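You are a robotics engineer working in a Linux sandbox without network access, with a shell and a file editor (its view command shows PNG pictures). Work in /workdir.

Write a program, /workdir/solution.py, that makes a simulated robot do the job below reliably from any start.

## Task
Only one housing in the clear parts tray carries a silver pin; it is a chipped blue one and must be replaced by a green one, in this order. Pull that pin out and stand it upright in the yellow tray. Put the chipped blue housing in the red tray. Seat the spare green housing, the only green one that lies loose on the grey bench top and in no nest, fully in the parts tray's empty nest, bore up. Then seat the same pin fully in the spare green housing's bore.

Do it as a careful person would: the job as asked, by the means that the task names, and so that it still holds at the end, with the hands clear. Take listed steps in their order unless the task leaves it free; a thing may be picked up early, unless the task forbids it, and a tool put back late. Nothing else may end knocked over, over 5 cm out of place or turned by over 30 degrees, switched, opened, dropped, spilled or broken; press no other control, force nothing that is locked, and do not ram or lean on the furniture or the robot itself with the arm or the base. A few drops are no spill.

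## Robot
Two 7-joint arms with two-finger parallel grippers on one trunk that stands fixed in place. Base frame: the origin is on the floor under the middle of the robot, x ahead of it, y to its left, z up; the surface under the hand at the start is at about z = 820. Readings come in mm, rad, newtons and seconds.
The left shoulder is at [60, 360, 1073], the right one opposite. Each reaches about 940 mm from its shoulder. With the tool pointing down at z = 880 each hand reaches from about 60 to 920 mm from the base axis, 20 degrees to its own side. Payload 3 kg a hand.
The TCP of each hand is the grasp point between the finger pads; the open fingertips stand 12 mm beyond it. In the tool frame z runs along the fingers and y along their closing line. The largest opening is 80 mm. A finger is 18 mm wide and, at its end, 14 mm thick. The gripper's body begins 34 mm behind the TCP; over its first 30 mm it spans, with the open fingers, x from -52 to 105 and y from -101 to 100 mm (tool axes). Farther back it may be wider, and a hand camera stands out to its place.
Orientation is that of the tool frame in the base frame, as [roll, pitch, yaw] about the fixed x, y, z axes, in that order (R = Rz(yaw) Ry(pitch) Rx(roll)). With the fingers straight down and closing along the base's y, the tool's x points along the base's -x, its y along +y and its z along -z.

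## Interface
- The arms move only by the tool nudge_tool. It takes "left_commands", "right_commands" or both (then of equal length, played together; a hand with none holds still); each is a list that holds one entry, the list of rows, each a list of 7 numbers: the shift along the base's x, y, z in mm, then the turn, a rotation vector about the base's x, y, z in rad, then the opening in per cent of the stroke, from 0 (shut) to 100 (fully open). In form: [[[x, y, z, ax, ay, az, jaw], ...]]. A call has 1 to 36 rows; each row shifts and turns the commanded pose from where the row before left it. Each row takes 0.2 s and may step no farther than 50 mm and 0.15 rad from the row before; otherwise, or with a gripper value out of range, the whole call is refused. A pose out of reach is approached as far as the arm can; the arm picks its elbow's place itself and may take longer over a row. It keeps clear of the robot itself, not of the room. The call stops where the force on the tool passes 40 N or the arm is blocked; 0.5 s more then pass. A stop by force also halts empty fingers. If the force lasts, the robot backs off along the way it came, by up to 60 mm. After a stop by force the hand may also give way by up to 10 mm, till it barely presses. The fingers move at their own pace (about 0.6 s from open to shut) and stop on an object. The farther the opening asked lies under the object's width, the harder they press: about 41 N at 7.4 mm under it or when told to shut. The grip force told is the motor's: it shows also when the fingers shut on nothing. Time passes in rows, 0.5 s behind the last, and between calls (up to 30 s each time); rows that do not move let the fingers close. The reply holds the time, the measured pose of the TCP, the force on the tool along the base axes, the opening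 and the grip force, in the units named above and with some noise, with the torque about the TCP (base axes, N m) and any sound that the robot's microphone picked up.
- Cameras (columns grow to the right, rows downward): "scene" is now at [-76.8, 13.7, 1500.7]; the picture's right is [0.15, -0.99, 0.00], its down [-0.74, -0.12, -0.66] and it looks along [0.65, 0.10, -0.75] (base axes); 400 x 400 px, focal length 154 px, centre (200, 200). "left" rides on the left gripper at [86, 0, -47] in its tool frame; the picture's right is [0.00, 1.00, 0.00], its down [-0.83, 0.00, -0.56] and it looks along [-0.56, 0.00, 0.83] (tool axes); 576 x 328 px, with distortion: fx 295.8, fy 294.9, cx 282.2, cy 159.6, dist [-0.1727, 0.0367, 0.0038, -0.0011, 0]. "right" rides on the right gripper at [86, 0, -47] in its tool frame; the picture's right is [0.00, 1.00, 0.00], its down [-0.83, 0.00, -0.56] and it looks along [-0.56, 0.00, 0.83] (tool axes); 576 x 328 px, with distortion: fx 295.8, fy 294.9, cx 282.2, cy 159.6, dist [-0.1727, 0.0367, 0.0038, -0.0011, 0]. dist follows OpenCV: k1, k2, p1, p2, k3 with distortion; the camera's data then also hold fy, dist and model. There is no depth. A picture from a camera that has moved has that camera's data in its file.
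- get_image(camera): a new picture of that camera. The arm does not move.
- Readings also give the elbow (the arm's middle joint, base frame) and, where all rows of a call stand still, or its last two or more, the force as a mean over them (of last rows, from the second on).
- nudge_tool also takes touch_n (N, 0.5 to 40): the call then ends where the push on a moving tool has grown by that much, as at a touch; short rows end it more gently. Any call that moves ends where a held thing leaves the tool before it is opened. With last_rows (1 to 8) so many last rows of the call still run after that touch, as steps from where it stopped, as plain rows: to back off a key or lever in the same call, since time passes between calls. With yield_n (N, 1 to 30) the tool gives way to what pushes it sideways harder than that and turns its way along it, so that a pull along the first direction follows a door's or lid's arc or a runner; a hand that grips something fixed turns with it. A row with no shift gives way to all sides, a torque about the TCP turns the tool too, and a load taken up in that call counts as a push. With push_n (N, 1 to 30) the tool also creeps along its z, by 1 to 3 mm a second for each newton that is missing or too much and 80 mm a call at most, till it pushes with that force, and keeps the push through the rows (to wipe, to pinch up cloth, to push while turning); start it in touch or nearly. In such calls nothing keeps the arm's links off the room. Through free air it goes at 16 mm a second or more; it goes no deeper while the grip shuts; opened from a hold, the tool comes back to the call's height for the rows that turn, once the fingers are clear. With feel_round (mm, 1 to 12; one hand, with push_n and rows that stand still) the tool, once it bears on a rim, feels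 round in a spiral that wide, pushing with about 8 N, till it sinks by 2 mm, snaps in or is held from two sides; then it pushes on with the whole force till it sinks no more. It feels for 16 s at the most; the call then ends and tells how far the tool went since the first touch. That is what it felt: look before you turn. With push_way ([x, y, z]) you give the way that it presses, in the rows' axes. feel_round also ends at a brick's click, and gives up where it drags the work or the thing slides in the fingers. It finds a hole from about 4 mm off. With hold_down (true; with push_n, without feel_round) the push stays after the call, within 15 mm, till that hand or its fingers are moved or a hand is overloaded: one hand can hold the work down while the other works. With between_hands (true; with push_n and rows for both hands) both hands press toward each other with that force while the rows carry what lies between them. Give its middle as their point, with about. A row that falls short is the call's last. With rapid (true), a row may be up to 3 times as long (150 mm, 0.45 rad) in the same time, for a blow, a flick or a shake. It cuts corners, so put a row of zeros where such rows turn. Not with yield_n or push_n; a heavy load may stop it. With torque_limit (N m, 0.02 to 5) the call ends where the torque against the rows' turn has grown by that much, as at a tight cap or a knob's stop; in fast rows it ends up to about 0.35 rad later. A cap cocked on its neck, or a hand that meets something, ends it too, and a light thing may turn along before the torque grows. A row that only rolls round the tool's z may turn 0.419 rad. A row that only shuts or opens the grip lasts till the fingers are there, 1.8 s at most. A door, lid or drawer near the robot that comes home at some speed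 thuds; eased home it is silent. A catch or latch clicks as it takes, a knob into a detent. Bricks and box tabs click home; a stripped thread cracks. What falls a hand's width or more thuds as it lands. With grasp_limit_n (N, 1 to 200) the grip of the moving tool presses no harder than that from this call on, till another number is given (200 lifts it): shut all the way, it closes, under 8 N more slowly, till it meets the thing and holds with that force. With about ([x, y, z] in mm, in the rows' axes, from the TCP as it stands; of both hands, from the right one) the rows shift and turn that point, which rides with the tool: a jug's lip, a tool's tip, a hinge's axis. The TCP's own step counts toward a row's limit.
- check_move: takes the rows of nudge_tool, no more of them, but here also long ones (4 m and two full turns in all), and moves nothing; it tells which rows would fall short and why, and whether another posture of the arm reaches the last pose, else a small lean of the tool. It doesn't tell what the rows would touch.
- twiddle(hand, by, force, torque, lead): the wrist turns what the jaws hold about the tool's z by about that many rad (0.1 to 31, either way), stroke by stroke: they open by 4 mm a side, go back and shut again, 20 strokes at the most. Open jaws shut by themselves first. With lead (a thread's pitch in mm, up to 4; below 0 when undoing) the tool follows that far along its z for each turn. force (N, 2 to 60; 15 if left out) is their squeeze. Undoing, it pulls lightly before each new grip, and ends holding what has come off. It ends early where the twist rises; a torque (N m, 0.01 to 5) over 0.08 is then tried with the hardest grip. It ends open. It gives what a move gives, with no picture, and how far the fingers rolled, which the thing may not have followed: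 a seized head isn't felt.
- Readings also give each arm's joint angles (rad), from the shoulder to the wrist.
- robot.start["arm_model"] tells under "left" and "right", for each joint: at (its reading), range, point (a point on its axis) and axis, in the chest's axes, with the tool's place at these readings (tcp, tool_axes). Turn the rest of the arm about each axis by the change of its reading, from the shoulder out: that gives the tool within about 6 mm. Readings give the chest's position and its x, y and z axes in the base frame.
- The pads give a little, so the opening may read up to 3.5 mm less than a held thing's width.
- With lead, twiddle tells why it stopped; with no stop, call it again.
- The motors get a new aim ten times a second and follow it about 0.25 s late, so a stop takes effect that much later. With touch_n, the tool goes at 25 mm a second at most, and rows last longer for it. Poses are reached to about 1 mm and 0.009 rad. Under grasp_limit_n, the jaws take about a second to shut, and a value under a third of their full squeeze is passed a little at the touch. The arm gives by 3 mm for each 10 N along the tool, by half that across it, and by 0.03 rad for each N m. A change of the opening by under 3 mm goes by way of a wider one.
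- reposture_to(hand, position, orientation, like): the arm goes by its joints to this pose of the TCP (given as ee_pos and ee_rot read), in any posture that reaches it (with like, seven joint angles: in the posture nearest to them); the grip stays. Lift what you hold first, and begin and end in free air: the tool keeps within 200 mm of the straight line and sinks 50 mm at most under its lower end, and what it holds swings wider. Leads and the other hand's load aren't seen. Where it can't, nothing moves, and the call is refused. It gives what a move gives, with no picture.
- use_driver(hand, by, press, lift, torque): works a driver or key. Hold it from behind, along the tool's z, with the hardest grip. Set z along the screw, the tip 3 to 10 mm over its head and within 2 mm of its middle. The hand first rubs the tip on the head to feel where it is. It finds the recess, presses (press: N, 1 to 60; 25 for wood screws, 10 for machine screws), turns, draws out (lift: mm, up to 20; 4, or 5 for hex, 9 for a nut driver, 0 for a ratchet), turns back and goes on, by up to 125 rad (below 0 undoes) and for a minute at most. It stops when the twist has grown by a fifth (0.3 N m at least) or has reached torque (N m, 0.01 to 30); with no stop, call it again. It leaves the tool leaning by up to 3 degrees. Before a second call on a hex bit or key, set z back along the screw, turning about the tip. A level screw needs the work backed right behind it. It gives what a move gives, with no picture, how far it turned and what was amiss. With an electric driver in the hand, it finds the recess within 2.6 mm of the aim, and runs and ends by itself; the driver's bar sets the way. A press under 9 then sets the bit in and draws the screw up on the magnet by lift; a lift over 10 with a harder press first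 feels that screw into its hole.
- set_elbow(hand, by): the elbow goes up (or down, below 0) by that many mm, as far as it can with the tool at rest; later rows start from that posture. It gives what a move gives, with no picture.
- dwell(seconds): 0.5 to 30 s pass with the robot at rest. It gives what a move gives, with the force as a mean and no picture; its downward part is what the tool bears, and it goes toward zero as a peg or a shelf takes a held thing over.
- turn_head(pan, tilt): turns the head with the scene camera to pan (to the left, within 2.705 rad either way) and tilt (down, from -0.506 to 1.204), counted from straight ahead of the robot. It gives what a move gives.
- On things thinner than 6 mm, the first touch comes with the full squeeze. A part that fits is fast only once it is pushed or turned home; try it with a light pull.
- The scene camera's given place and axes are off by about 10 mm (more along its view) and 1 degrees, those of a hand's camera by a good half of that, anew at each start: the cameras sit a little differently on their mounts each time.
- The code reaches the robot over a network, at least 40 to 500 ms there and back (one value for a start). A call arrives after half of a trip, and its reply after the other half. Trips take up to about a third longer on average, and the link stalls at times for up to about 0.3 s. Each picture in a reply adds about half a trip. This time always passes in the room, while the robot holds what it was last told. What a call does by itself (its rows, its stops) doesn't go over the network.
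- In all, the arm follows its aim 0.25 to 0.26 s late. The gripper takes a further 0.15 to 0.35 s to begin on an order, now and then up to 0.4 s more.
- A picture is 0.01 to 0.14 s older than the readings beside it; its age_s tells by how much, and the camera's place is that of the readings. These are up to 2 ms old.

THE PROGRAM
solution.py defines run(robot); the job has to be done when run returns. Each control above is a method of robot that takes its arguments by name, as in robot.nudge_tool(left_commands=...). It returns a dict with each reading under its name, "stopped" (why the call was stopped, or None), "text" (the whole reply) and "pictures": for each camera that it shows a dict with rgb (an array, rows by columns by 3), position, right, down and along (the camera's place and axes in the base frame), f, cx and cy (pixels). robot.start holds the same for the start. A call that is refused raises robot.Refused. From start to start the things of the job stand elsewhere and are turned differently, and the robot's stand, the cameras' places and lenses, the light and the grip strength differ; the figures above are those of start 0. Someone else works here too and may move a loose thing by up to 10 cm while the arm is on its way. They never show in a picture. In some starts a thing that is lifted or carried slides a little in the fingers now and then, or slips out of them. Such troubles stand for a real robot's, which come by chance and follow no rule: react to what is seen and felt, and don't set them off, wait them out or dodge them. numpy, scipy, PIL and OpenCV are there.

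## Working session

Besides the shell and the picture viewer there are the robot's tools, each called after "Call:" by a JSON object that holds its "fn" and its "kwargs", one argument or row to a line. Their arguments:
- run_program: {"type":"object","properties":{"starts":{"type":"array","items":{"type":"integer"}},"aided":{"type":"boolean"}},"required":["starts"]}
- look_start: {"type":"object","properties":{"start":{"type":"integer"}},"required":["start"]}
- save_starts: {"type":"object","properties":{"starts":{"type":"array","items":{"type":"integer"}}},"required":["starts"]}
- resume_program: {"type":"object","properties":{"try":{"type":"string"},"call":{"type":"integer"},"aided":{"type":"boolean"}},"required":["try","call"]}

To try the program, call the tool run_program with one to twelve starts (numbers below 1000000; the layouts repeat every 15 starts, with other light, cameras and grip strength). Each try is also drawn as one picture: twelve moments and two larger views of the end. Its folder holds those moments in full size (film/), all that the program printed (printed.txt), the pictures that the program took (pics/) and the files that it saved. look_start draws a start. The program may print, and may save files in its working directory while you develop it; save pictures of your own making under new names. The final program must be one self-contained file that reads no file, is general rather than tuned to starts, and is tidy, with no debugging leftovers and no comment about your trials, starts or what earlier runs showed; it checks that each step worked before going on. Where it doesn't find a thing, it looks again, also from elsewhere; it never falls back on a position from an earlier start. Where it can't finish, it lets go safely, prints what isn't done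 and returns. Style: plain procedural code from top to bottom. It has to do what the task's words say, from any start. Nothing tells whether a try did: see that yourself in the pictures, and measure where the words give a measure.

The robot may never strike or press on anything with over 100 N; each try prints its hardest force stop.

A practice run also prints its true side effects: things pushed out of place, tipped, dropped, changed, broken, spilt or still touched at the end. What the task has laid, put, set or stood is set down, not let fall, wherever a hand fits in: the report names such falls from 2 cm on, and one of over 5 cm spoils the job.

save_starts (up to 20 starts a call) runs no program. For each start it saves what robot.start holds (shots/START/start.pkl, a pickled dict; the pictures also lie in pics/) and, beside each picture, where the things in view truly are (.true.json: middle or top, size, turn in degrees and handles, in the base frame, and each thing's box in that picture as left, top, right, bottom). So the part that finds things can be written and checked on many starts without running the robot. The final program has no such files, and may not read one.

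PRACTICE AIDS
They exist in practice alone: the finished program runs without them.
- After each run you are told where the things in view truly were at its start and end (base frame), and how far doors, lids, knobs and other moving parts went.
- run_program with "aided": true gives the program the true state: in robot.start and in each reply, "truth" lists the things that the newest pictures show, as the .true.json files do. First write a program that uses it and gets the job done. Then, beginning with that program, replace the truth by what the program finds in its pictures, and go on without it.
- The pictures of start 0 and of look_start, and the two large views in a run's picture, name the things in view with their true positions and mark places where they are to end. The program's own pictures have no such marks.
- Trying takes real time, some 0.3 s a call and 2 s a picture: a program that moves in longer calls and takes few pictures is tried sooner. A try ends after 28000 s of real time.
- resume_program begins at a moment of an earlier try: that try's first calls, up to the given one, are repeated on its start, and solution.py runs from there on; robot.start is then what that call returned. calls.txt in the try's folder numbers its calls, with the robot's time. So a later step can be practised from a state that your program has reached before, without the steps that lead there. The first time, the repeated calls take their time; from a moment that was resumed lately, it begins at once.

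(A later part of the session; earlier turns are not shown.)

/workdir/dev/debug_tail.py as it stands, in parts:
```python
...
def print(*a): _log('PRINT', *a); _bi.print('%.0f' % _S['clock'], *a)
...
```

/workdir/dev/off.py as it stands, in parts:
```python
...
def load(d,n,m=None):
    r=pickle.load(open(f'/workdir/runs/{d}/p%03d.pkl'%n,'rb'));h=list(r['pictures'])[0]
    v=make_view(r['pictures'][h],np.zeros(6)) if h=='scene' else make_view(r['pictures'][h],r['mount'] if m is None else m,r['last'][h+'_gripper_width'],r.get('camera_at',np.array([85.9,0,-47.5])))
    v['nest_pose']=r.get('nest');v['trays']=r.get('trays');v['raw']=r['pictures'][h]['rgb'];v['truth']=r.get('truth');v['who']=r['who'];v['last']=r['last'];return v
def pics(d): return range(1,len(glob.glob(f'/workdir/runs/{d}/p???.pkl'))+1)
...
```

```bash
cd /workdir/dev; cat src/e1_find.py src/e2_stray.py
```

```text
# ---------------------------------------------------------------- finding things

ALL_YAWS = np.radians(np.arange(0, 180, 15))


def neighbours(spot, spots):
    return sum(20 < apart(spot, other) < 135 for other in spots)


def blue_candidates(scene):
    """Blue housings in the parts tray, those among green ones first."""
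    middle = np.array([800.0, 0.0, BENCH_Z + NEST_ABOVE_BENCH + 10])
    greens, blues = colour_spots(scene, "green", middle, 540.0, 0.12), colour_spots(scene, "blue", middle, 540.0, 0.04)
    nested = [spot for spot in blues if neighbours(spot, greens + blues) > 1]
    return sorted(nested, key=lambda spot: neighbours(spot, blues) - neighbours(spot, greens))


def inspect(job, spot):
    """Look at a blue housing from close by. If it carries a pin, measure it, the pin and their nest."""
    use_hand(job, "left" if spot[1] > -20 else "right")
    job["station"], level = spot, BENCH_Z + NEST_ABOVE_BENCH
    views = [look_from_above(job, at_height(spot, level) - 20 * outward(radial(job, spot)), 180.0)]
    calibrate(views)
    spots = colour_spots(views[0], "blue", spot, 110.0, 0.2)
    if not spots:
        return False
    place = at_height(min(spots, key=lambda other: apart(other, spot)), level)
    place = fit_standing(views, "seated pin", place, 16.0)[0][1]
    heading = radial(job, place)
    views.append(look_down_on(job, place, heading))
    travel(job, place + UP * 78, heading)
    views.append(look(job))
    greens = [fit_standing(views[:1], "green", at_height(other, level), 10.0, ALL_YAWS)
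              for other in colour_spots(views[0], "green", place + UP * 10, 120.0)]
    level, _ = calibrate(views, [pose for pose, quality in greens if quality > 0.4])
    pin, pin_quality = fit_standing(views, "seated pin", at_height(place, level), 6.0)
    nest, nest_quality = fit_standing(views[1:], "nest", pin[1], 4.0, ALL_YAWS)
    if pin_quality < 0.65 or nest_quality < 0.45:
        return False
    job["nest"], job["station"] = nest, nest[1]
    job["pin"]["pose"], job["blue"]["pose"] = pin, nest
    return True


def find_pinned_housing(job):
    for hand in ("right", "left"):
        use_hand(job, hand)
    job["robot"].turn_head(pan=job["pan"], tilt=0.8)
    job["pan"] = 0.2 - job["pan"]
    job["scene"] = look_over_bench(job)
    if not any(inspect(job, spot) for spot in blue_candidates(job["scene"])[:3]):
        raise RuntimeError("no blue housing with a pin in it was found")
    job["trays"] = {colour: tray_in_scene(job, colour) for colour in ("yellow", "red")}
    job["green"]["last_seen"] = next(iter(loose_in_scene(job, "green")), None)


def tray_in_scene(job, colour):
    return tray_in_view(job["scene"], colour, np.array([480.0, 0.0, BENCH_Z]), 561.0)


def loose_in_scene(job, kind):
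    """Where the head camera shows a housing's colour on the open bench."""
    nest = job["nest"][1]
    spots = colour_spots(job["scene"], kind, np.array([nest[0] - 500, 0.0, BENCH_Z + 10]), 420.0, 0.06)
    return [spot for spot in spots if OPEN_BENCH_X[0] < spot[0] < nest[0] - 170 and spot[1] < nest[1] + 380]


def find_tray(job, colour):
    """Bring the hand over the tray and return the middle of its floor."""
    tray = job["trays"][colour]
    for _ in range(5):
        if tray is None:
            job["scene"] = look_over_bench(job)
            tray = tray_in_scene(job, colour)
            continue
        aimed, heading = tray[0], tray_heading(job, tray)
        view = look_down_on(job, aimed, heading, 150.0)
        tray = job["trays"][colour] = tray_in_view(view, colour, aimed, 240.0)
        if tray and apart(tray[0], aimed) < 45 and abs(tray_heading(job, tray) - heading) < 0.2:
            return tray[0]
    raise RuntimeError(f"the {colour} tray was not found")


def tray_heading(job, tray):
    """A heading at which the ends of the gripper's body stay over the tray, not over what stands beside it."""
    across = nearest_angle(tray[1] + np.pi / 2, radial(job, tray[0]) - 0.2, np.pi)
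    return across + np.clip(radial(job, tray[0]) - across, -0.7, 0.7)


def in_nest(job, place):
    return apart(place, job["nest"][1]) < 8


def looks_like(job, part, place):
    in_bore = in_nest(job, place) and place[2] < job["nest"][1][2] + HEIGHT["green"] - 3
    return "seated pin" if part["kind"] == "pin" and in_bore else part["kind"]


def guesses_for(job, kind, views, middle, half):
    """Where on the bench or the station the views show something of the kind that is not a fixed thing."""
    fixed = furniture(job, KEEP_OFF)
    radius = {"green": NEST_HALF, "blue": None, "pin": (12.0, 12.0)}[kind]
    fixed += [job["nest"][1] + offset + rounded_box(radius, 2.0, 0.0) for offset in OTHER_NESTS if radius]
    floor = floor_at(job, plane(middle, half, 1.5 if kind == "pin" else 3.0))
    free = (height_at(widened(height_map(fixed), 6.0), floor) == BENCH_Z) & (floor[..., 0] > OPEN_BENCH_X[0])
    if kind == "pin":
        return pin_guesses(views, floor, free)
    shown = np.mean([colour_at(view, kind, floor + UP * 12) > 0 for view in views], 0)
    return [(spot, HOUSING_ATTITUDES, 0.7) for spot in patches(shown * free, floor, 0.12)[:2]]


def matches(job, part, views, middle, half):
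    """Poses in which the part fits the views while it rests on something, with their scores, best first."""
    kind, found = part["kind"], []
    near, around = [widened(obstacles(job, part), margin) for margin in (6.0, 30.0)]
    for spot, rots, likeness in guesses_for(job, kind, views, middle, half):
        doubt = 0.9 ** sum(apart(spot, place) < 30 for place, _ in part["tried"])
        fits = fit_any_way_up(views, kind, spot, rots, min(height_at(around, spot) - spot[2], 35) + 30)
        for pose, quality in sorted(fits, key=lambda each: -each[1]):
            points = apply(pose, skin(kind))
            if points[:, 2].min() > spot[2] - 7 and clearance(near, points) < 6:
                found.append((quality * likeness * doubt, pose))
                break
    return sorted(found, key=lambda each: -each[0])


def look_closely(job, part, place):
    """The score and pose of the part if it lies at about this place, else a score of 0."""
    views = look_from_two_sides(job, floor_at(job, place), 125.0)
    for colour, tray in job["trays"].items():
        view = min(views, key=lambda each: apart(each["position"], tray[0]) if tray else 0)
        if tray and apart(place, tray[0]) < 150:
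            job["trays"][colour] = tray_in_view(view, colour, tray[0], 180.0) or tray
    return next(iter(matches(job, part, views, place, 60.0)), (0.0, None))


def places_to_search(job, part):
    """First where the part was last, then where the head camera shows its colour, then all over the bench."""
    last = job["nest"][1] if part["last_seen"] is None else part["last_seen"]
    yield last
    if part["kind"] != "pin":
        job["scene"] = look_over_bench(job)
        yield from loose_in_scene(job, part["kind"])[:2]
    sweep = [(-70, -60), (-280, -20), (-280, -240), (-500, -20), (-500, 220), (-500, -260)]
    yield from sorted((job["nest"][1] + (x, y, 0) for x, y in sweep), key=lambda place: apart(place, last))


def locate(job, part):
    """Search for a part that may lie any way up. A doubtful match counts only if no better one turns up."""
    best = (0.3, None)
    for place in places_to_search(job, part):
        views = look_from_two_sides(job, floor_at(job, place), 200.0)
        for score, pose in matches(job, part, views, place, 240.0)[:2]:
            if score > 0.28 and best[0] < 0.45:
                best = max(best, look_closely(job, part, middle_of(part["kind"], pose)), key=lambda each: each[0])
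        if best[0] >= 0.45:
            break
    if best[1] is None:
        raise RuntimeError(f"the {part['name']} was not found")
    note_pose(job, part, best[1])


def note_pose(job, part, pose):
    """Keep the pose of a part that was found lying about. One that is all but upright is taken to stand."""
    if pose is not None:
        part["last_seen"] = middle_of(part["kind"], pose)
        if part["kind"] == "pin" and pose[0][2, 2] < 0:
            pose = compose(pose, PIN_REVERSED)
        if tilt_of(pose[0]) < 0.09:
            foot, floor = pose[1], height_at(obstacles(job, part), pose[1])
            pose = turn(UP * yaw_of(pose[0])), at_height(foot, floor if abs(foot[2] - floor) < 3 else foot[2])
    part.update(pose=pose, astray=True)


def look_in_hand(job):
    """Measure how the held part sits in the fingers now, and return its pose in the base frame."""
    part, view = job["held"], look(job)
    kind, spread = looks_like(job, part, apply(view["tool"], part["grasp"][1])), [3, 1, 3, 0.015, 0.05, 0.05]
    grasp, quality = fit_pose([view], kind, part["grasp"], spread, held=True)
    if quality < 0.75 and kind != "seated pin":
        rot, foot = part["grasp"]
        shifts = grid(span(15.0, 1.5), [0.0], span(15.0, 1.5))
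        nods = [turn([0.0, angle, 0.0]) for angle in span(0.21, 0.07)]
        guesses = [(nod @ rot @ turn(UP * yaw), nod @ foot)
                   for nod in nods for yaw in ([0.0] if kind == "pin" else span(0.6, 0.1))]
        scores = np.array([shift_scores(view, kind, compose(view["tool"], guess), shifts @ view["tool"][0].T)
                           for guess in guesses])
        for g in np.argsort(-scores.max(1))[:3]:
            other = fit_pose([view], kind, (guesses[g][0], guesses[g][1] + shifts[scores[g].argmax()]), spread, True)
            if other[1] > quality + 0.03:
                grasp, quality = other
    if quality > 0.4:
        part["grasp"] = grasp
    return compose(view["tool"], part["grasp"])


# ---------------------------------------------------------------- parts that lie any way up

def holds(kind):
    """Where a part can be gripped: height on its axis, offset from it, width, and the axis across its flats, if any."""
    if kind == "pin":
        return ([(z, 0, 2 * PIN_RADIUS, None) for z in (5, 14, 24, 34, 43)]
                + [(PIN_LENGTH / 2, offset, PIN_LENGTH, 2) for offset in (-3.5, 0, 3.5)])
    return ([(HEIGHT[kind] - down, 0, 2 * BOSS_RADIUS[kind], None) for down in (0, 4)]
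            + [(FLANGE_TOP / 2, 0, 2 * FLANGE_HALF[axis], axis) for axis in (0, 1)])


def headings_at(job, place, step):
    """Headings all the way round, within the range of the wrist."""
    return radial(job, place) + SIDE[job["hand"]] * np.radians(np.arange(-50, 300, step))


def within_arms_length(job, place, rot):
    return np.linalg.norm(place - 190 * rot[:, 2] - shoulder(job)) < 803


def short_of_upright(lean, height):
    """How far a lean lies beyond those at which the hand clears the bench, with the TCP at that height."""
    lean = nearest_angle(lean, 0.0)
    return abs(lean - np.clip(lean, -0.3, 0.65 + height / 70))


def opening_for(points, width, skew):
    """How far the fingers must open round a part's points in the tool's frame; None if more is in their way."""
    spread = 2 * np.abs(points[(np.abs(points[:, 0]) < 10.5) & (points[:, 2] < 13), 1]).max(initial=0)
    fair = width - 3 < spread < (width + 22 * np.sin(skew)) / np.cos(skew) + 1.5 and points[:, 2].min() > -32
    return spread + 8 if fair else None


def possible_grasps(job, part):
    """Ways to take the part as it lies, whatever stands round it. The cost favours those that can stand it up."""
    kind, pose, found = part["kind"], part["pose"], []
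    points, axis = apply(pose, skin(kind)), pose[0][:, 2]
    for heading, (z, offset, width, flats) in product(headings_at(job, pose[1], 5), holds(kind)):
        across = np.abs(outward(heading + np.pi / 2) @ pose[0]).clip(0, 1)
        skew = np.arcsin(across[2]) if flats is None else np.arccos(across[flats])
        tipped = np.arctan2(axis @ outward(heading), axis[2])
        for lean, lift in product((-0.45, -0.35, -0.17, 0, 0.17, 0.35, LEAN, 0.7), (2, 5, 8)) if skew < 0.45 else ():
            rot, place = hand_rot(heading, lean), apply(pose, UP * z) + UP * lift + offset * outward(heading)
            opening = opening_for((points - place) @ rot, width, skew)
            if opening is None:
                continue
            short = [short_of_upright(lean + tipped, z)]
            short += [short_of_upright(lean + tipped + np.pi, PIN_LENGTH - z)] if kind == "pin" else []
            cost = 4 * skew + lift / 12 + abs(offset) / 20 + 0.1 * abs(lean - 0.2) + abs(z - HEIGHT[kind] / 2) / 200
            cost += 1.2 if flats == 2 else 3 * min(*short, 0.3) + 0.2 * min(short)
            cost += 0.05 * abs(heading - radial(job, place))
            cost += sum(apart(place, old) < 12 and abs(heading - turned) < 0.3 for old, turned in part["tried"])
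            found.append({"cost": cost, "at": (place, heading, lean), "rot": rot, "width": width, "opening": opening,
                          "reverse": np.argmin(short) == 1, "points": apply((rot, place), gripper(opening))})
    return found


def shut_on(job, part, pose, least, most):
    """Shut the fingers on the part, check the width between them, and lift it."""
    opening = arm(job)["jaw"] * 0.8
    set_jaw(job, 0)
    rot, place, heading, lean = hand_pose(job)
    part.update(pose=None, last_seen=middle_of(part["kind"], pose))
    if not least < reading(job, "gripper_width") < most:
        set_jaw(job, opening)
        raise RuntimeError(f"the fingers did not shut on the {part['name']}")
    rot, foot = compose(invert((rot, place)), pose)
    part.update(grasp=(rot, foot - (0, middle_of(part["kind"], (rot, foot))[1], 0)), tried=[])
    job["held"] = part
    move(job, place + UP * 30, heading, lean, step=8.0)


def take_as_it_lies(job, part):
    """Take the part with the best grasp that there is room for. If there is none, draw it into the open."""
    heights, grasps = obstacles(job, part), possible_grasps(job, part)
    points = np.array([grasp["points"] for grasp in grasps]).reshape(len(grasps), len(gripper(0.0)), 3)
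    fits, roomy = [clearance(widened(heights, margin), points) > 1.5 for margin in (2.0, 6.0)]
    costs = np.array([grasp["cost"] for grasp in grasps]) + 0.7 * ~roomy
    usable = [grasps[g] for g in np.argsort(costs)
              if fits[g] and costs[g] < 4.2 and within_arms_length(job, grasps[g]["at"][0], grasps[g]["rot"])]
    for grasp in usable[:60:2]:
        place, heading, lean = grasp["at"]
        above = place - 55 * grasp["rot"][:, 2]
        if in_reach(job, route(job, above, heading, lean) + [grasp["at"]]):
            break
    else:
        return draw_into_the_open(job, part, heights, points)
    pose = compose(part["pose"], PIN_REVERSED) if grasp["reverse"] else part["pose"]
    part["tried"].append((place, heading))
    part["astray"] = True
    arm(job)["jaw"] = grasp["opening"] / 0.8
    travel(job, above, heading, lean)
    settle(job, place - 40 * grasp["rot"][:, 2], heading, lean, 1.0)
    part["pose"] = None
    if move(job, place, heading, lean, step=4.0, touch_n=4) and hand_pose(job)[1][2] > place[2] + 3:
        move(job, above, heading, lean)
        raise RuntimeError(f"the hand met something on its way down to the {part['name']}")
    shut_on(job, part, pose, grasp["width"] - 5, grasp["opening"])


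def way_into_the_open(part, heights, grasp_points):
    """The easiest shift after which one of the grasps has room. A pin slides far along its axis but rolls little."""
    points, wide = apply(part["pose"], skin(part["kind"])), widened(heights, 4.0)
    axis = unit(part["pose"][0][:, 2] * (1, 1, 0))

    def rolling(shift):
        return (shift - axis * (shift @ axis)) * (part["kind"] == "pin")

    def buried(shift):
        return np.mean(points[:, 2] < height_at(heights, points + shift) - 3)

    shifts = [length * outward(way + np.arctan2(axis[1], axis[0]))
              for length in (12, 24, 36, 55) for way in np.radians(np.arange(0, 360, 22.5))]
    for shift in sorted(shifts, key=lambda each: np.linalg.norm(each) + 2 * np.linalg.norm(rolling(each))):
        if max(buried(shift / 2), buried(shift)) < buried(0 * shift) + 0.02:
            if (clearance(wide, grasp_points + shift) > 1.5).any():
                roll = rolling(shift)
                return 1.2 * (shift - roll) + unit(roll) * min(2 * np.linalg.norm(roll), 18)
    raise RuntimeError(f"there is no room to take the {part['name']}")


def draw_into_the_open(job, part, heights, grasp_points):
    """Press lightly on the part with the shut fingers, and draw it away from what is in the way."""
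    stroke, points = way_into_the_open(part, heights, grasp_points), apply(part["pose"], skin(part["kind"]))
    middle = middle_of(part["kind"], part["pose"])
    top = at_height(middle, points[np.linalg.norm((points - middle)[:, :2], axis=1) < 21, 2].max())
    wide, options = widened(heights, 2.0), []
    for heading, lean, ahead in grid(headings_at(job, top, 15), [0.0, 0.25, LEAN], [0, 3, 6, 9]):
        rot = hand_rot(heading, lean)
        place = top + ahead * unit(stroke) - rot @ (-9 * (lean > 0), 0, 12)
        path = np.vstack([apply((rot, place + share * stroke), gripper(0.0)) for share in (0, 0.5, 1)])
        if clearance(wide, path) > 1.5 and within_arms_length(job, place, rot):
            options.append((ahead / 10 + lean + 0.1 * abs(heading - radial(job, top)), (place, heading, lean)))
    for _, (place, heading, lean) in sorted(options, key=lambda option: option[0])[:30]:
        if in_reach(job, route(job, place, heading, lean)):
            break
    else:
        raise RuntimeError(f"the {part['name']} is out of reach")
    arm(job)["jaw"] = 0.0
    travel(job, place + UP * 20, heading, lean)
    part["pose"] = None
    if move(job, place - UP * 8, heading, lean, step=3.0, touch_n=3):
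        rows = rows_to(job, [(hand_pose(job)[1] + stroke, heading, lean)], 3.0)
        play(job, rows, push_n=4, push_way=[0, 0, -1])
    move(job, hand_pose(job)[1] + UP * 30, heading, lean, step=10.0)
    note_pose(job, part, look_closely(job, part, middle + stroke / 2)[1])


def free_spot(job, part):
    """A place on the front of the bench with room for the part and for the hand beside it."""
    room = MAP_CELL * cv2.distanceTransform(np.uint8(obstacles(job, part) == BENCH_Z), cv2.DIST_L2, 5)
    nest, side = job["nest"][1], SIDE[job["hand"]]
    spots = grid(nest[0] + np.array([-560, -535, -510]), side * np.arange(-260, 161, 20), [BENCH_Z])

    def worth(spot):
        behind = spot - 110 * outward(radial(job, spot) + side * 1.4)
        return min(height_at(room, spot), height_at(room, behind), 140) - 0.1 * abs(apart(spot, shoulder(job)) - 540)

    return max(spots[spots[:, 1] < nest[1] + 200], key=worth)


def resting_pose(job, spot):
    """The hand's place, heading and lean that stand the held part on the spot, or else lay it on its side."""
    kind, grasp = job["held"]["kind"], job["held"]["grasp"]
    points, hand, options = apply(grasp, skin(kind)), gripper(reading(job, "gripper_width")), []
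    for lean in np.arange(-0.45, 1.33, 0.02):
        rot = hand_rot(0.0, lean)
        tilt, lowest = tilt_of(rot @ grasp[0]), (points @ rot[2]).min()
        cost = tilt - 1 if tilt < TOPPLES_AT[kind] else abs(tilt - ON_ITS_SIDE[kind])
        cost += 0.05 * abs(lean) + max(0.0, lowest + 3 - (hand @ rot[2]).min()) / 4
        options.append((cost, lean, tilt, lowest))
    _, lean, tilt, lowest = min(options)
    side, axis = SIDE[job["hand"]], hand_rot(0.0, lean) @ grasp[0][:, 2]
    heading = radial(job, spot) + side * 1.4 - (np.arctan2(axis[1], axis[0]) if tilt > TOPPLES_AT[kind] else 0.0)
    return spot - UP * lowest, nearest_angle(heading, radial(job, spot) + side * 2.35), lean


def set_on_bench(job):
    """Set the held part down on a free spot, upright if the grasp allows, else so that the next grasp does."""
    part, spare = job["held"], job["green"]
    spot = free_spot(job, part)
    if part is not spare and spare["pose"] is None:
        seen = colour_spots(look_from_above(job, spot, 200.0), "green", spot + UP * 10, 180.0)
        spare["last_seen"] = seen[0] if seen else spare["last_seen"]
        spot = free_spot(job, part)
    travel(job, spot + UP * 110, resting_pose(job, spot)[1], 0.0)
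    for above in (70, 14):
        look_in_hand(job)
        place, heading, lean = resting_pose(job, spot)
        move(job, place + UP * above, heading, lean, step=20.0)
    if not move(job, place - UP * 12, heading, lean, step=2.5, touch_n=3):
        raise RuntimeError(f"the {part['name']} did not touch the bench")
    job["held"], part["last_seen"] = None, spot
    set_jaw(job, reading(job, "gripper_width") + 22)
    move(job, hand_pose(job)[1] + UP * 70, heading, lean, step=12.0)
    note_pose(job, part, look_closely(job, part, spot)[1])
```

```bash
cd /workdir/dev; cat src/f_job.py; cat debug_tail.py h_drop.py; cat ev.sh lg.sh; cat off.py
```

```text
# ---------------------------------------------------------------- handling parts

def grasp_heading(job, part):
    """A heading to take a standing part with, or None. The spare must then fit the nest with the hand reaching out."""
    (rot, place), kind, side = part["pose"], part["kind"], SIDE[job["hand"]]
    straight, tray = radial(job, place), job["trays"]["yellow"]
    if kind == "green":
        fitting = radial(job, job["nest"][1]) + yaw_of(rot) - yaw_of(job["nest"][0])
        best = nearest_angle(fitting, straight + side * 1.1 * (place[0] < OPEN_BENCH_X[1]), np.pi)
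        options = [best + side * turned + slack for slack in (0.0, 0.2, -0.2) for turned in (0.0, np.pi)]
    else:
        best = tray_heading(job, tray) if tray and apart(tray[0], place) < 100 else straight
        if not part["astray"]:
            return best
        options = [best] + list(headings_at(job, place, 25)[1:])
    heights, grip = widened(obstacles(job, part), 3.0), place + UP * GRIP_HEIGHT[kind]
    for heading in sorted(options, key=lambda option: apart(place - 100 * outward(option), shoulder(job)) < 330):
        hand = apply((hand_rot(heading, LEAN), grip), gripper(GRIP_WIDTH[kind] + 13))
        if clearance(heights, hand) > 1 and in_reach(job, route(job, grip, heading, LEAN)):
            return heading
    return None


def look_again(job, part, reach):
    """Refine a standing part's pose in a new view; the pose is forgotten if the part is no longer there."""
    rot, place = part["pose"]
    pose, quality = fit_standing([look(job)], looks_like(job, part, place), place, reach, [yaw_of(rot)])
    part.update(pose=pose if quality > 0.35 else None, last_seen=place)
    if part["pose"] is None:
        raise RuntimeError(f"the {part['name']} is no longer where it was")
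    return pose[1] + UP * GRIP_HEIGHT[part["kind"]]


def take_standing(job, part, heading):
    """Take a standing part by its top, with the lean that the nest calls for."""
    kind = part["kind"]
    arm(job)["jaw"] = (GRIP_WIDTH[kind] + 13) / 0.8
    travel(job, part["pose"][1] + UP * (GRIP_HEIGHT[kind] + 40), heading)
    grip = look_again(job, part, 10.0)
    settle(job, grip + UP * 26, heading, LEAN, 1.5)
    if move(job, grip + UP * 7, heading, LEAN, step=5.0, touch_n=6):
        part["pose"] = None
        part["tried"].append((grip, heading))
        raise RuntimeError(f"the hand met something on its way down to the {part['name']}")
    grip = look_again(job, part, 4.0)
    settle(job, grip + UP * 6, heading, LEAN, 0.8)
    move(job, grip, heading, LEAN, step=2.0, touch_n=3)
    shut_on(job, part, part["pose"], GRIP_WIDTH[kind] - 2.5, GRIP_WIDTH[kind] + 2.5)
    part["astray"] = False


def upright_lean(part):
    """The lean at which the held part is upright."""
    return np.arctan2(part["grasp"][0][0, 2], -part["grasp"][0][2, 2])


def pick(job, part):
    """Get the part into the hand by its top, whatever it takes: a search, or a change of grasp on the bench."""
    for _ in range(12):
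        if job["held"] is part and not part["astray"] and abs(upright_lean(part) - LEAN) < 0.17:
            return
        if job["held"]:
            set_on_bench(job)
        elif part["pose"] is None:
            locate(job, part)
        else:
            standing = tilt_of(part["pose"][0]) < 0.09 and len(part["tried"]) % 3 < 2
            heading = grasp_heading(job, part) if standing else None
            if heading is None:
                take_as_it_lies(job, part)
            else:
                take_standing(job, part, heading)
    raise RuntimeError(f"the {part['name']} could not be taken by its top")


def hand_for(job, place, yaw=None):
    """The hand's place, heading and lean that hold the part upright with its foot at the place."""
    rot, foot = job["held"]["grasp"]
    heading, lean = hand_pose(job)[2], upright_lean(job["held"])
    if yaw is not None:
        heading = nearest_angle(yaw - yaw_of(hand_rot(0.0, lean) @ rot), heading, np.pi)
    return place - hand_rot(heading, lean) @ foot, heading, lean


def lower(job, place, rim=0.0, yaw=None):
    """Lower the held part till it stands at the place, passing a rim of that height. Returns its pose."""
    for _ in range(3):
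        move(job, *hand_for(job, place + UP * (rim + 16), yaw), step=20.0)
        look_in_hand(job)
        if rim:
            settle(job, *hand_for(job, place + UP * (rim + 6), yaw), within=0.8)
            look_in_hand(job)
            settle(job, *hand_for(job, place + UP * (rim + 2.5), yaw), within=0.4)
        touched = press_down(job, place)
        pose = look_in_hand(job)
        if rim and pose[1][2] > place[2] + 2.2:
            play(job, still(job, 2), push_n=10, push_way=[0, 0, -1], feel_round=4)
            touched = press_down(job, place)
            pose = look_in_hand(job)
        if touched and pose[1][2] < place[2] + (2.2 if rim else 4.0) and tilt_of(pose[0]) < 0.1:
            return pose
        move(job, hand_pose(job)[1] + UP * (rim + 10), step=8.0)
    raise RuntimeError(f"the {job['held']['name']} does not go all the way down")


def press_down(job, place):
    """Go straight down till the held part touches, at most a little below the place."""
    drop = compose(hand_pose(job)[:2], job["held"]["grasp"])[1][2] - place[2] + 7
    return play(job, [[0.0, 0.0, -2.5, 0.0, 0.0, 0.0, 0.0]] * max(int(drop / 2.5), 2), touch_n=4)


def let_go(job, pose):
    """Open the fingers, rise, and measure from two views how the part stands."""
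    part, job["held"] = job["held"], None
    part["last_seen"] = pose[1]
    set_jaw(job, GRIP_WIDTH[part["kind"]] + 22)
    _, place, heading, lean = hand_pose(job)
    move(job, place + UP * 40, heading, lean, step=12.0)
    views = [look(job), look_down_on(job, pose[1], heading)]
    kind = looks_like(job, part, pose[1])
    found, quality = fit_standing(views, kind, pose[1], 4.0, [yaw_of(pose[0])], 3.0, 1e-4 if "pin" in kind else 0.05)
    if quality < 0.35:
        raise RuntimeError(f"the {part['name']} does not stand where it was set down")
    part["pose"] = found
    return found


# ---------------------------------------------------------------- the job

def put_in_tray(job, part, colour):
    pick(job, part)
    floor = find_tray(job, colour)
    travel(job, *hand_for(job, floor + UP * 60))
    _, place = let_go(job, lower(job, floor))
    tray = job["trays"][colour]
    if apart(place, tray[0]) > 30 or abs(place[2] - floor[2]) > 5:
        raise RuntimeError(f"the {part['name']} does not stand on the floor of the {colour} tray")
    part["pose"] = (part["pose"][0], at_height(place, floor[2]))


def stand_pin_in_yellow_tray(job):
    put_in_tray(job, job["pin"], "yellow")


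def put_blue_in_red_tray(job):
    put_in_tray(job, job["blue"], "red")


def look_at_nest(job, kind, pose):
    """Measure the nest, or the housing in it, past the part in the hand. None if it does not show."""
    view = look_down_on(job, pose[1], radial(job, pose[1]), 100.0)
    found, quality = fit_standing([view], kind, pose[1], 5.0, [yaw_of(pose[0])])
    return found if quality > 0.3 else None


def seat_green_in_nest(job):
    pick(job, job["green"])
    nest = look_at_nest(job, "nest", job["nest"])
    if nest is None:
        raise RuntimeError("the nest does not show empty")
    job["nest"] = nest
    look_in_hand(job)
    rot, place = let_go(job, lower(job, nest[1], NEST_RIM, yaw_of(nest[0])))
    if apart(place, nest[1]) > 3.5 or place[2] > nest[1][2] + 2.2 or tilt_of(rot) > 0.055:
        raise RuntimeError("the spare does not lie flat in the nest")
    job["green"]["pose"] = (turn(UP * yaw_of(rot)), at_height(place, nest[1][2]))


def seat_pin_in_green(job):
    pick(job, job["pin"])
    green = job["green"]["pose"] = look_at_nest(job, "green", job["green"]["pose"])
    if green is None or apart(green[1], job["nest"][1]) > 3.5:
        job["todo"].insert(0, STEPS[-2])
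        raise RuntimeError("the spare is no longer seated in the nest")
    look_in_hand(job)
    _, place = let_go(job, lower(job, green[1], HEIGHT["green"]))
    if apart(place, green[1]) > 4 or place[2] > green[1][2] + 3:
        raise RuntimeError("the pin is not all the way in the bore")


STEPS = [("finding the housing with the pin", find_pinned_housing),
         ("standing the pin in the yellow tray", stand_pin_in_yellow_tray),
         ("putting the chipped housing in the red tray", put_blue_in_red_tray),
         ("seating the spare housing in the nest", seat_green_in_nest),
         ("seating the pin in the spare housing", seat_pin_in_green)]


def clear_hands(job):
    if job["held"]:
        set_on_bench(job)
    park(job)


def attempt(job, words, step):
    try:
        step(job)
        return True
    except (RuntimeError, job["robot"].Refused) as trouble:
        print(f"{words}: {trouble}")
        return False


def new_arm(start, hand):
    rot = Rotation.from_euler("xyz", start[hand + "_ee_rot"]).as_matrix()
    camera_at = (np.array(start["pictures"][hand]["position"]) - start[hand + "_ee_pos"]) @ rot
    return {"camera_at": camera_at, "mount": np.zeros(6), "offset": np.zeros(3),
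            "heading": SIDE[hand] * np.pi, "jaw": 100.0}


def run(robot):
    job = {"robot": robot, "reply": robot.start, "arms": {hand: new_arm(robot.start, hand) for hand in SIDE},
           "hand": "right", "held": None, "nest": None, "station": None, "pan": 0.0, "todo": list(STEPS)}
    for kind, name in (("pin", "pin"), ("blue", "chipped housing"), ("green", "spare housing")):
        job[kind] = {"kind": kind, "name": name, "pose": None, "last_seen": None, "astray": False, "tried": []}
    todo, troubles = job["todo"], 0
    while todo and troubles < MOST_TROUBLES:
        if attempt(job, *todo[0]):
            todo.pop(0)
        else:
            troubles += 1
    for _ in range(3):
        if attempt(job, "clearing the hands", clear_hands):
            break
    print("Not done: " + "; ".join(words for words, _ in todo) if todo else "The job is done.")


# ---- dev only
import pickle as _pk, sys as _sys, traceback as _tb, builtins as _bi
np.set_printoptions(precision=1, suppress=True, linewidth=200)
_LOG = open('log.txt', 'w', buffering=1)
_S = {'n': 0, 'call': 0, 'truth': None, 'clock': 0}
def _log(*a): _LOG.write(' '.join(map(str, a)) + '\n')
def print(*a): _log('PRINT', *a); _bi.print('%.0f' % _S['clock'], *a)
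def _who():
    return '>'.join(f.name for f in _tb.extract_stack()[:-2] if f.name in globals() and not f.name.startswith('_') and f.name not in ('run', 'attempt', 'play', 'look', 'put_in_tray', 'travel', 'move', 'pick', 'look_from_above', 'look_from_two_sides'))[-44:]
def _things():
    return ' '.join('%s%s y%s t%s' % (t['name'][:5], [round(x) for x in t['centre']], t['yaw'], t['tilt']) for t in _S['truth'] or [] if t['name'][:5] in ('short', 'chipp', 'spare'))
class _Robot:
    def __init__(s, r): s.r = r; s.start = r.start; s.Refused = r.Refused
    def __getattr__(s, name):
        def call(**kw):
            _S['call'] += 1
            r = getattr(s.r, name)(**kw); job = _S.get('job')
            if r.get('truth'): _S['truth'] = r['truth']
            _S['clock'] = r.get('clock', _S['clock'])
            if name == 'get_image':
                _S['n'] += 1; h = job['hand']
                _pk.dump(dict(pictures=r['pictures'], truth=r.get('truth'), last={k: v for k, v in job['reply'].items() if k not in ('pictures', 'truth', 'arm_model')}, mount=job['arms'][h]['mount'].copy(), camera_at=job['arms'][h]['camera_at'], nest=job['nest'], trays=dict(job.get('trays', {})), who=_who()), open('p%03d.pkl' % _S['n'], 'wb'))
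                _log('#%d   PIC %d' % (_S['call'], _S['n']), _who(), _things() if r.get('truth') else '')
            elif name == 'nudge_tool':
                h = job['hand']; rows = np.array(kw[h + '_commands'][0]); e = r[h + '_ee_rot']
                _log('#%d %.1f' % (_S['call'], r['clock']), _who(), h[0], len(rows), np.array(r[h + '_ee_pos']), 'miss', np.array(r[h + '_ee_pos']) - job['reply'][h + '_ee_pos'] - rows[:, :3].sum(0), 'h%.1f l%.1f' % (np.degrees(e[2]), -np.degrees(e[1])), 'F', r[h + '_contact_force'], 'w', r[h + '_gripper_width'], 'q', np.array(r[h + '_joint angles']), (r['stopped'] or '')[:110].replace('the force on the tool changed by as much as was asked', 'TOUCH')[15:60], [l for l in r['text'].split('\n') if not l.startswith(('left', 'right', 'chest', 'head', 'clock', 'stop'))] or '')
            else:
                _log('#%d' % _S['call'], name, r['text'][:160] if name == 'check_move' else '')
            return r
        return call
def _wrap(name):
    f = globals()[name]
    def g(*a, **k):
        r = f(*a, **k)
        if name == 'fit_pose' and 'reaches' in k: pass
        elif name == 'fit_pose':
            p = compose(a[0][0]['tool'], r[0]) if k.get('held') or len(a) > 4 else r[0]
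            _log('        fit', a[1], 'x%d' % len(a[0]), p[1], 'yaw %.1f tilt %.1f q %.2f' % (np.degrees(yaw_of(p[0])), np.degrees(tilt_of(p[0])), r[1]), r[0][1] if k.get('held') else '')
        elif name == 'matches': _log('        matches', a[1]['kind'], ['%.2f %s t%.0f' % (q, middle_of(a[1]['kind'], p), np.degrees(tilt_of(p[0]))) for q, p in r[:3]])
        elif name in ('resting_pose', 'way_into_the_open', 'grasp_heading'): _log('       ', name, r)
        elif name == 'calibrate': _log('        cal z %.1f q %.2f' % r, a[0][0]['mount'][:3], a[0][0]['mount'][3:] * 1e3)
        else: _log('       ', name, [x for x in a if isinstance(x, str)], str(r).replace('array', '')[:300])
        return r
    globals()[name] = g
for _n in ('fit_pose', 'calibrate', 'tray_in_view', 'blue_candidates', 'matches', 'resting_pose', 'way_into_the_open', 'grasp_heading'): _wrap(_n)
_attempt = attempt
def attempt(job, *a):
    _S['job'] = job
    return _attempt(job, *a)
_run = run
def run(robot):
    try: _run(_Robot(robot))
    except Exception as e: _log(_tb.format_exc()); _bi.print('CRASH', repr(e)[:150])

# ---- dev harness: let go of the part somewhere on each main carry
_travel = travel
_DROPS = {}
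def travel(job, place, heading, lean=LEAN):
    step = job['todo'][0][0] if job['todo'] else ''
    if not _DROPS:
        _DROPS['rng'] = np.random.default_rng(int(abs(job['robot'].start['left_ee_pos'][0] * 1000)))
    if job['held'] and not job['held']['astray'] and step not in _DROPS and job['held']['kind'] in _KINDS and apart(place, hand_pose(job)[1]) > 120:
        _DROPS[step] = 1
        rows = rows_to(job, route(job, place, heading, lean), 30.0)
        path = np.cumsum(np.linalg.norm(np.array(rows)[:, :2], axis=1) + 3)
        k = int(np.searchsorted(path, _DROPS['rng'].uniform(0, path[-1])))
        rows = [list(r) for r in rows[:k + 2]] + still(job, 1)
        for r in rows[k:]: r[6] = (GRIP_WIDTH[job['held']['kind']] + 12) / 0.8
        _log('DROP', job['held']['kind'])
        for first in range(0, len(rows), 36):
            job['reply'] = job['robot'].nudge_tool(**{job['hand'] + '_commands': [rows[first:first + 36]]})
            arm(job)["heading"] += sum(row[5] for row in rows[first:first + 36]) / 2
            arm(job)["heading"] = hand_pose(job)[2]
        play(job, still(job, 4))
        raise RuntimeError('harness: did not drop')
    return _travel(job, place, heading, lean)
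_KINDS = ('pin', 'blue', 'green')
#!/bin/sh
# ev.sh run : events of the recovery
grep -E -B1 "PRINT|DROP" /workdir/runs/$1/log.txt | grep -v '^--' | sed -E 's/ q \[[^]]*\]//; s/miss \[[^]]*\] //; s/ +/ /g; s/; the commanded.*//' | cut -c1-${2:-170}
#!/bin/sh
# lg.sh run from_call to_call [width]
awk -v a="$2" -v b="$3" '/^#/{n=substr($1,2)+0} n>=a&&n<=b' /workdir/runs/$1/log.txt | sed -E 's/ q \[[^]]*\]//; s/miss \[[^]]*\] //; s/ [a-z_>]*>([a-z_]+) / \1 /; s/ +/ /g; s/; the commanded.*//; s/\.0\b//g' | cut -c1-${4:-150}
import glob,pickle,time,os,sys
import numpy as np
np.set_printoptions(precision=2,suppress=True,linewidth=190)
for _f in sorted(glob.glob('/workdir/dev/src/*.py')): exec(open(_f).read())
def load_old(d,n,m):
    r=pickle.load(open(glob.glob(f'/workdir/runs/{d}/p??_{n}.pkl')[0],'rb'));h=list(r['pictures'])[0]
    v=make_view(r['pictures'][h],m,r['last'][h+'_gripper_width']);v['raw']=r['pictures'][h]['rgb'];v['truth']=r.get('truth');return v
def tru(v,n):
    t=[t for t in v['truth'] if t['name'].startswith(n)][0]
    c=np.array(t.get('centre',t.get('top')),float)
    if 'foot_top_z' in t:c[2]=t['foot_top_z'][0]
    return c,np.radians(t['yaw']),t.get('tilt')
def draw(v,parts,k=3,box=None):
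    im=cv2.resize(v['raw'],None,fx=k,fy=k,interpolation=cv2.INTER_CUBIC);P=[]
    for kind,pose in parts:
        pts,_=outline(v,kind,pose)
        if len(pts)==0:continue
        uv=project(v,apply(pose,pts));P.append(uv)
        for p in uv:cv2.circle(im,tuple(np.round(p*k+(k-1)/2).astype(int)),1,(255,0,0),-1)
    if box:
        c=np.vstack(P).mean(0) if P else np.array([288,164.]);x=int(np.clip(c[0]-box/2,0,576-box))*k;y=int(np.clip(c[1]-box/2,0,328-box))*k;im=im[y:y+box*k,x:x+box*k]
    return im
def show(ims,cols,f='/tmp/a.png'):
    ims=list(ims);ims+=[np.zeros_like(ims[0])]*(-len(ims)%cols)
    cv2.imwrite(f,np.vstack([np.hstack(ims[i:i+cols]) for i in range(0,len(ims),cols)])[...,::-1])
def load(d,n,m=None):
    r=pickle.load(open(f'/workdir/runs/{d}/p%03d.pkl'%n,'rb'));h=list(r['pictures'])[0]
    v=make_view(r['pictures'][h],np.zeros(6)) if h=='scene' else make_view(r['pictures'][h],r['mount'] if m is None else m,r['last'][h+'_gripper_width'],r.get('camera_at',np.array([85.9,0,-47.5])))
    v['nest_pose']=r.get('nest');v['trays']=r.get('trays');v['raw']=r['pictures'][h]['rgb'];v['truth']=r.get('truth');v['who']=r['who'];v['last']=r['last'];return v
def pics(d): return range(1,len(glob.glob(f'/workdir/runs/{d}/p???.pkl'))+1)
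import re
def drops(pattern='01[23]_*'):
    out=[]
    for d in sorted(glob.glob('/workdir/runs/'+pattern)):
        d=d.split('/')[-1];L=open(f'/workdir/runs/{d}/log.txt').read().split('\n')
        for k,l in enumerate(L):
            if l.startswith('DROP'):
                kind=l.split()[1];t=eval(l[l.index('['):])[0]
                num=lambda ls:[int(re.search(r'PIC (\d+)',x).group(1)) for x in ls if 'PIC' in x and 'over_bench' not in x]
                out.append((d,kind,t,num(L[:k])[-1:]+num(L[k:])[:2]))
    return out
```

```bash
cd /workdir; ls runs | tail -30; ls runs/014_start30 | head -20; nproc; cat dev/t_drop.py; cat dev/t_plan.py; cat dev/ed.py
```

```text
010_start1
010_start12
010_start13
010_start14
010_start2
010_start3
010_start4
010_start5
010_start6
010_start7
010_start8
011_start15
011_start16
011_start18
011_start20
011_start22
011_start24
011_start25
011_start26
011_start27
011_start29
012_start22
013_start15
013_start16
013_start18
013_start20
013_start24
013_start26
013_start29
014_start30
calls.txt
film
film.png
log.txt
p001.pkl
p002.pkl
p003.pkl
p004.pkl
p005.pkl
p006.pkl
p007.pkl
p008.pkl
p009.pkl
p010.pkl
p011.pkl
p012.pkl
p013.pkl
p014.pkl
p015.pkl
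p016.pkl
2
exec(open('off.py').read())
def mkjob(v):
    job={'nest':v['nest_pose'],'trays':{}}
    for t in v['alltruth']:
        if t['name'] in('hold tray','reject tray') and 'centre' in t: job['trays'][t['name']]=(np.array(t['centre'],float),np.radians(t['yaw']+90))
    for k in HEIGHT: job[k]={'kind':k,'pose':None,'last_seen':None,'name':k}
    return job
def one(a):
    d,kind,t,nums=a
    vs=[load(d,n) for n in nums]; vs[0]['alltruth']=load(d,1)['truth']+vs[0]['truth']; job=mkjob(vs[0]); c=np.array(t['centre'],float); out=''
    for pair,mid,half in ((vs[:2],c+(30,-20,0),210.),(vs[1:],c+(5,5,0),45.)):
        t0=time.time();pose,q=best_match(job,job[kind],pair,mid,half)
        out+=' | none' if pose is None else ' | %s t%.0f q%.2f %.0fs'%(np.round(middle_of(kind,pose)-c,1),np.degrees(tilt_of(pose[0])),q,time.time()-t0)
    return '%s %s t%d'%(d[4:],kind,t['tilt'])+out
if __name__=='__main__':
    from multiprocessing import Pool
    cv2.setNumThreads(1)
    for r in Pool(os.cpu_count()).map(one,[a for a in drops() if len(sys.argv)<2 or a[1] in sys.argv]):print(r)
exec(open('t_drop.py').read().split("if __name__")[0])
def plan(job,part,label):
    t0=time.time();heights, grasps = obstacles(job, part), possible_grasps(job, part)
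    points = np.array([g["points"] for g in grasps])
    fits, roomy = [clearance(widened(heights, m), points) > 1.5 for m in (2.0, 6.0)]
    costs = np.array([g["cost"] for g in grasps]) + 0.7 * ~roomy
    us=[g for g in np.argsort(costs) if fits[g] and costs[g]<4.2 and within_arms_length(job, grasps[g]["at"][0], grasps[g]["rot"])]
    o='%s n%d fit%d use%d'%(label,len(grasps),fits.sum(),len(us))
    if us:
        g=grasps[us[0]];pl,h,l=g['at'];pose=compose(part["pose"], PIN_REVERSED) if g["reverse"] else part["pose"]
        part['grasp']=compose(invert((g['rot'],pl)),pose);job['held']=part;job['reply']={job['hand']+'_gripper_width':g['width']}
        spot=free_spot(job,part);p2,h2,l2=resting_pose(job,spot)
        o+=' c%.1f h%.0f l%.0f w%.0f/%.0f at%s -> %s h%.0f l%.0f tilt%.0f'%(costs[us[0]],np.degrees(h-radial(job,pl)),np.degrees(l),g['width'],g['opening'],apply(invert(pose),pl).round(),p2.round(),np.degrees(h2-radial(job,spot)),np.degrees(l2),np.degrees(tilt_of(hand_rot(h2,l2)@part['grasp'][0])))
    else:
        try:o+=' drag %s'%way_into_the_open(part,heights,points)
        except RuntimeError as e:o+=' '+str(e)
    print(o,'%.1fs'%(time.time()-t0))
def J(Ny):
    N=np.array([871.,Ny,887]);job={'nest':(turn(-UP*np.pi/2),N),'hand':'left' if Ny>-20 else 'right','trays':{'yellow':(N+(-281,16,-63),0.),'red':(N+(-281,-264,-63),0.)}}
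    for k in HEIGHT: job[k]={'kind':k,'pose':None,'last_seen':None,'name':k,'tried':[]}
    return job,N
for Ny,kind,off,ang in [(79,'pin',(-500,-100,832.5),(30,90,0)),(79,'pin',(-281,16,836.5),(30,90,0)),(79,'pin',(-281,16-46,836.5),(0,90,0)),(79,'pin',(-281+67,16-46,836.5),(0,90,0)),(79,'pin',(-281-79,16+35,836.5),(90,90,0)),(79,'pin',(-281-79,16,836.5),(90,90,0)),
  (79,'pin',(-55,-52,903),(-65,90,0)),(29,'pin',(-55,-52,903),(-65,90,0)),(79,'pin',(-55,-52,903),(45,90,0)),(-71,'pin',(-50,-40,903),(90,90,0)),(79,'pin',(-68,-42,904),(-15,88,0)),(79,'pin',(-59,70,893),(20,90,0)),(79,'pin',(-170,0,832.5),(90,90,0)),
  (79,'green',(-500,-100,842),(30,103,0)),(79,'green',(-500,-100,842),(-30,103,90)),(-71,'green',(-500,-100,830),(30,180,0)),(79,'green',(-281+62,16+35,834),(0,0,0)),(79,'blue',(-60,-25,910),(100,23,0)),(79,'blue',(-54,-64,903),(0,0,90)),(79,'blue',(-197,-82,866),(0,0,0))]:
    job,N=J(Ny);rot=attitudes([ang])[0];c=N*(1,1,0)+off;part=job[kind];part['pose']=(rot,c-rot@UP*HEIGHT[kind]/2)
    plan(job,part,'%d %s %s %s'%(Ny,kind,off,ang[:2]))
def rep(f,a,b):
    p='/workdir/dev/src/'+f;s=open(p).read();assert s.count(a)==1,(s.count(a),a);open(p,'w').write(s.replace(a,b))
def sub(f,a,b,new):
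    p='/workdir/dev/src/'+f;s=open(p).read();i=s.index(a);j=s.index(b,i+1) if b else len(s);open(p,'w').write(s[:i]+new+s[j:])
```

View /workdir/start0/pics/000_scene.png

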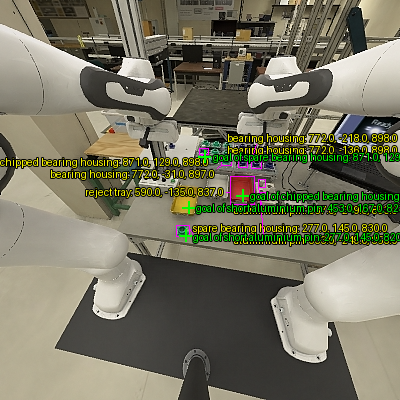

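```bash
cd /workdir/runs; for d in 00[5-9]_* 01[01]_*; do n=$(grep -c -i "slipped" $d/printed.txt 2>/dev/null); echo -n "$d:$n "; done; echo; cd ../dev; python3 - <<'E'
exec(open('off.py').read())
d='014_start30'
for n in pics(d):
    r=pickle.load(open(f'/workdir/runs/{d}/p%03d.pkl'%n,'rb'))
    if 'find_tray' in r['who']: print(n,r['who'],[t for t in r['truth'] if 'tray' in t['name']])
E
```

```text
005_start0:0 005_start10:0 005_start11:0 005_start3:0 005_start5:0 005_start9:0 006_start9:0 007_start0:0 007_start11:0 007_start3:0 007_start9:0 008_start0:0 008_start10:1 008_start11:0 008_start3:0 008_start9:1 009_start9: 010_start0:1 010_start1:1 010_start12:0 010_start13:0 010_start14:0 010_start2:0 010_start3:0 010_start4:1 010_start5:0 010_start6:0 010_start7:0 010_start8:0 011_start15:0 011_start16:0 011_start18:0 011_start20:0 011_start22:0 011_start24:0 011_start25:0 011_start26:0 011_start27:0 011_start29:0 
89 nd_pin_in_yellow_tray>find_tray>look_down_on [{'name': 'hold tray', 'top': [445.0, 171.0, 823.0], 'size': [103.0, 168.0], 'yaw': -92.0}, {'name': 'reject tray', 'centre': [590.0, -135.0, 837.0], 'size': [125.0, 190.0, 35.0], 'yaw': -90.0, 'tilt': 0, 'foot_top_z': [820.0, 855.0]}, {'name': 'hold tray', 'centre': [445.0, 170.0, 839.0], 'size': [125.0, 190.0, 35.0], 'yaw': -92.0, 'tilt': 1, 'foot_top_z': [820.0, 857.0]}, {'name': 'pass tray', 'centre': [590.0, 5.0, 837.0], 'size': [125.0, 190.0, 35.0], 'yaw': -90.0, 'tilt': 0, 'foot_top_z': [820.0, 855.0]}]
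155 put_blue_in_red_tray>find_tray>look_down_on [{'name': 'hold tray', 'top': [445.0, 171.0, 823.0], 'size': [103.0, 168.0], 'yaw': -92.0}, {'name': 'reject tray', 'centre': [590.0, -135.0, 837.0], 'size': [125.0, 190.0, 35.0], 'yaw': -90.0, 'tilt': 0, 'foot_top_z': [820.0, 855.0]}, {'name': 'pass tray', 'centre': [582.0, 3.0, 837.0], 'size': [125.0, 190.0, 35.0], 'yaw': -88.0, 'tilt': 0, 'foot_top_z': [820.0, 855.0]}]
```

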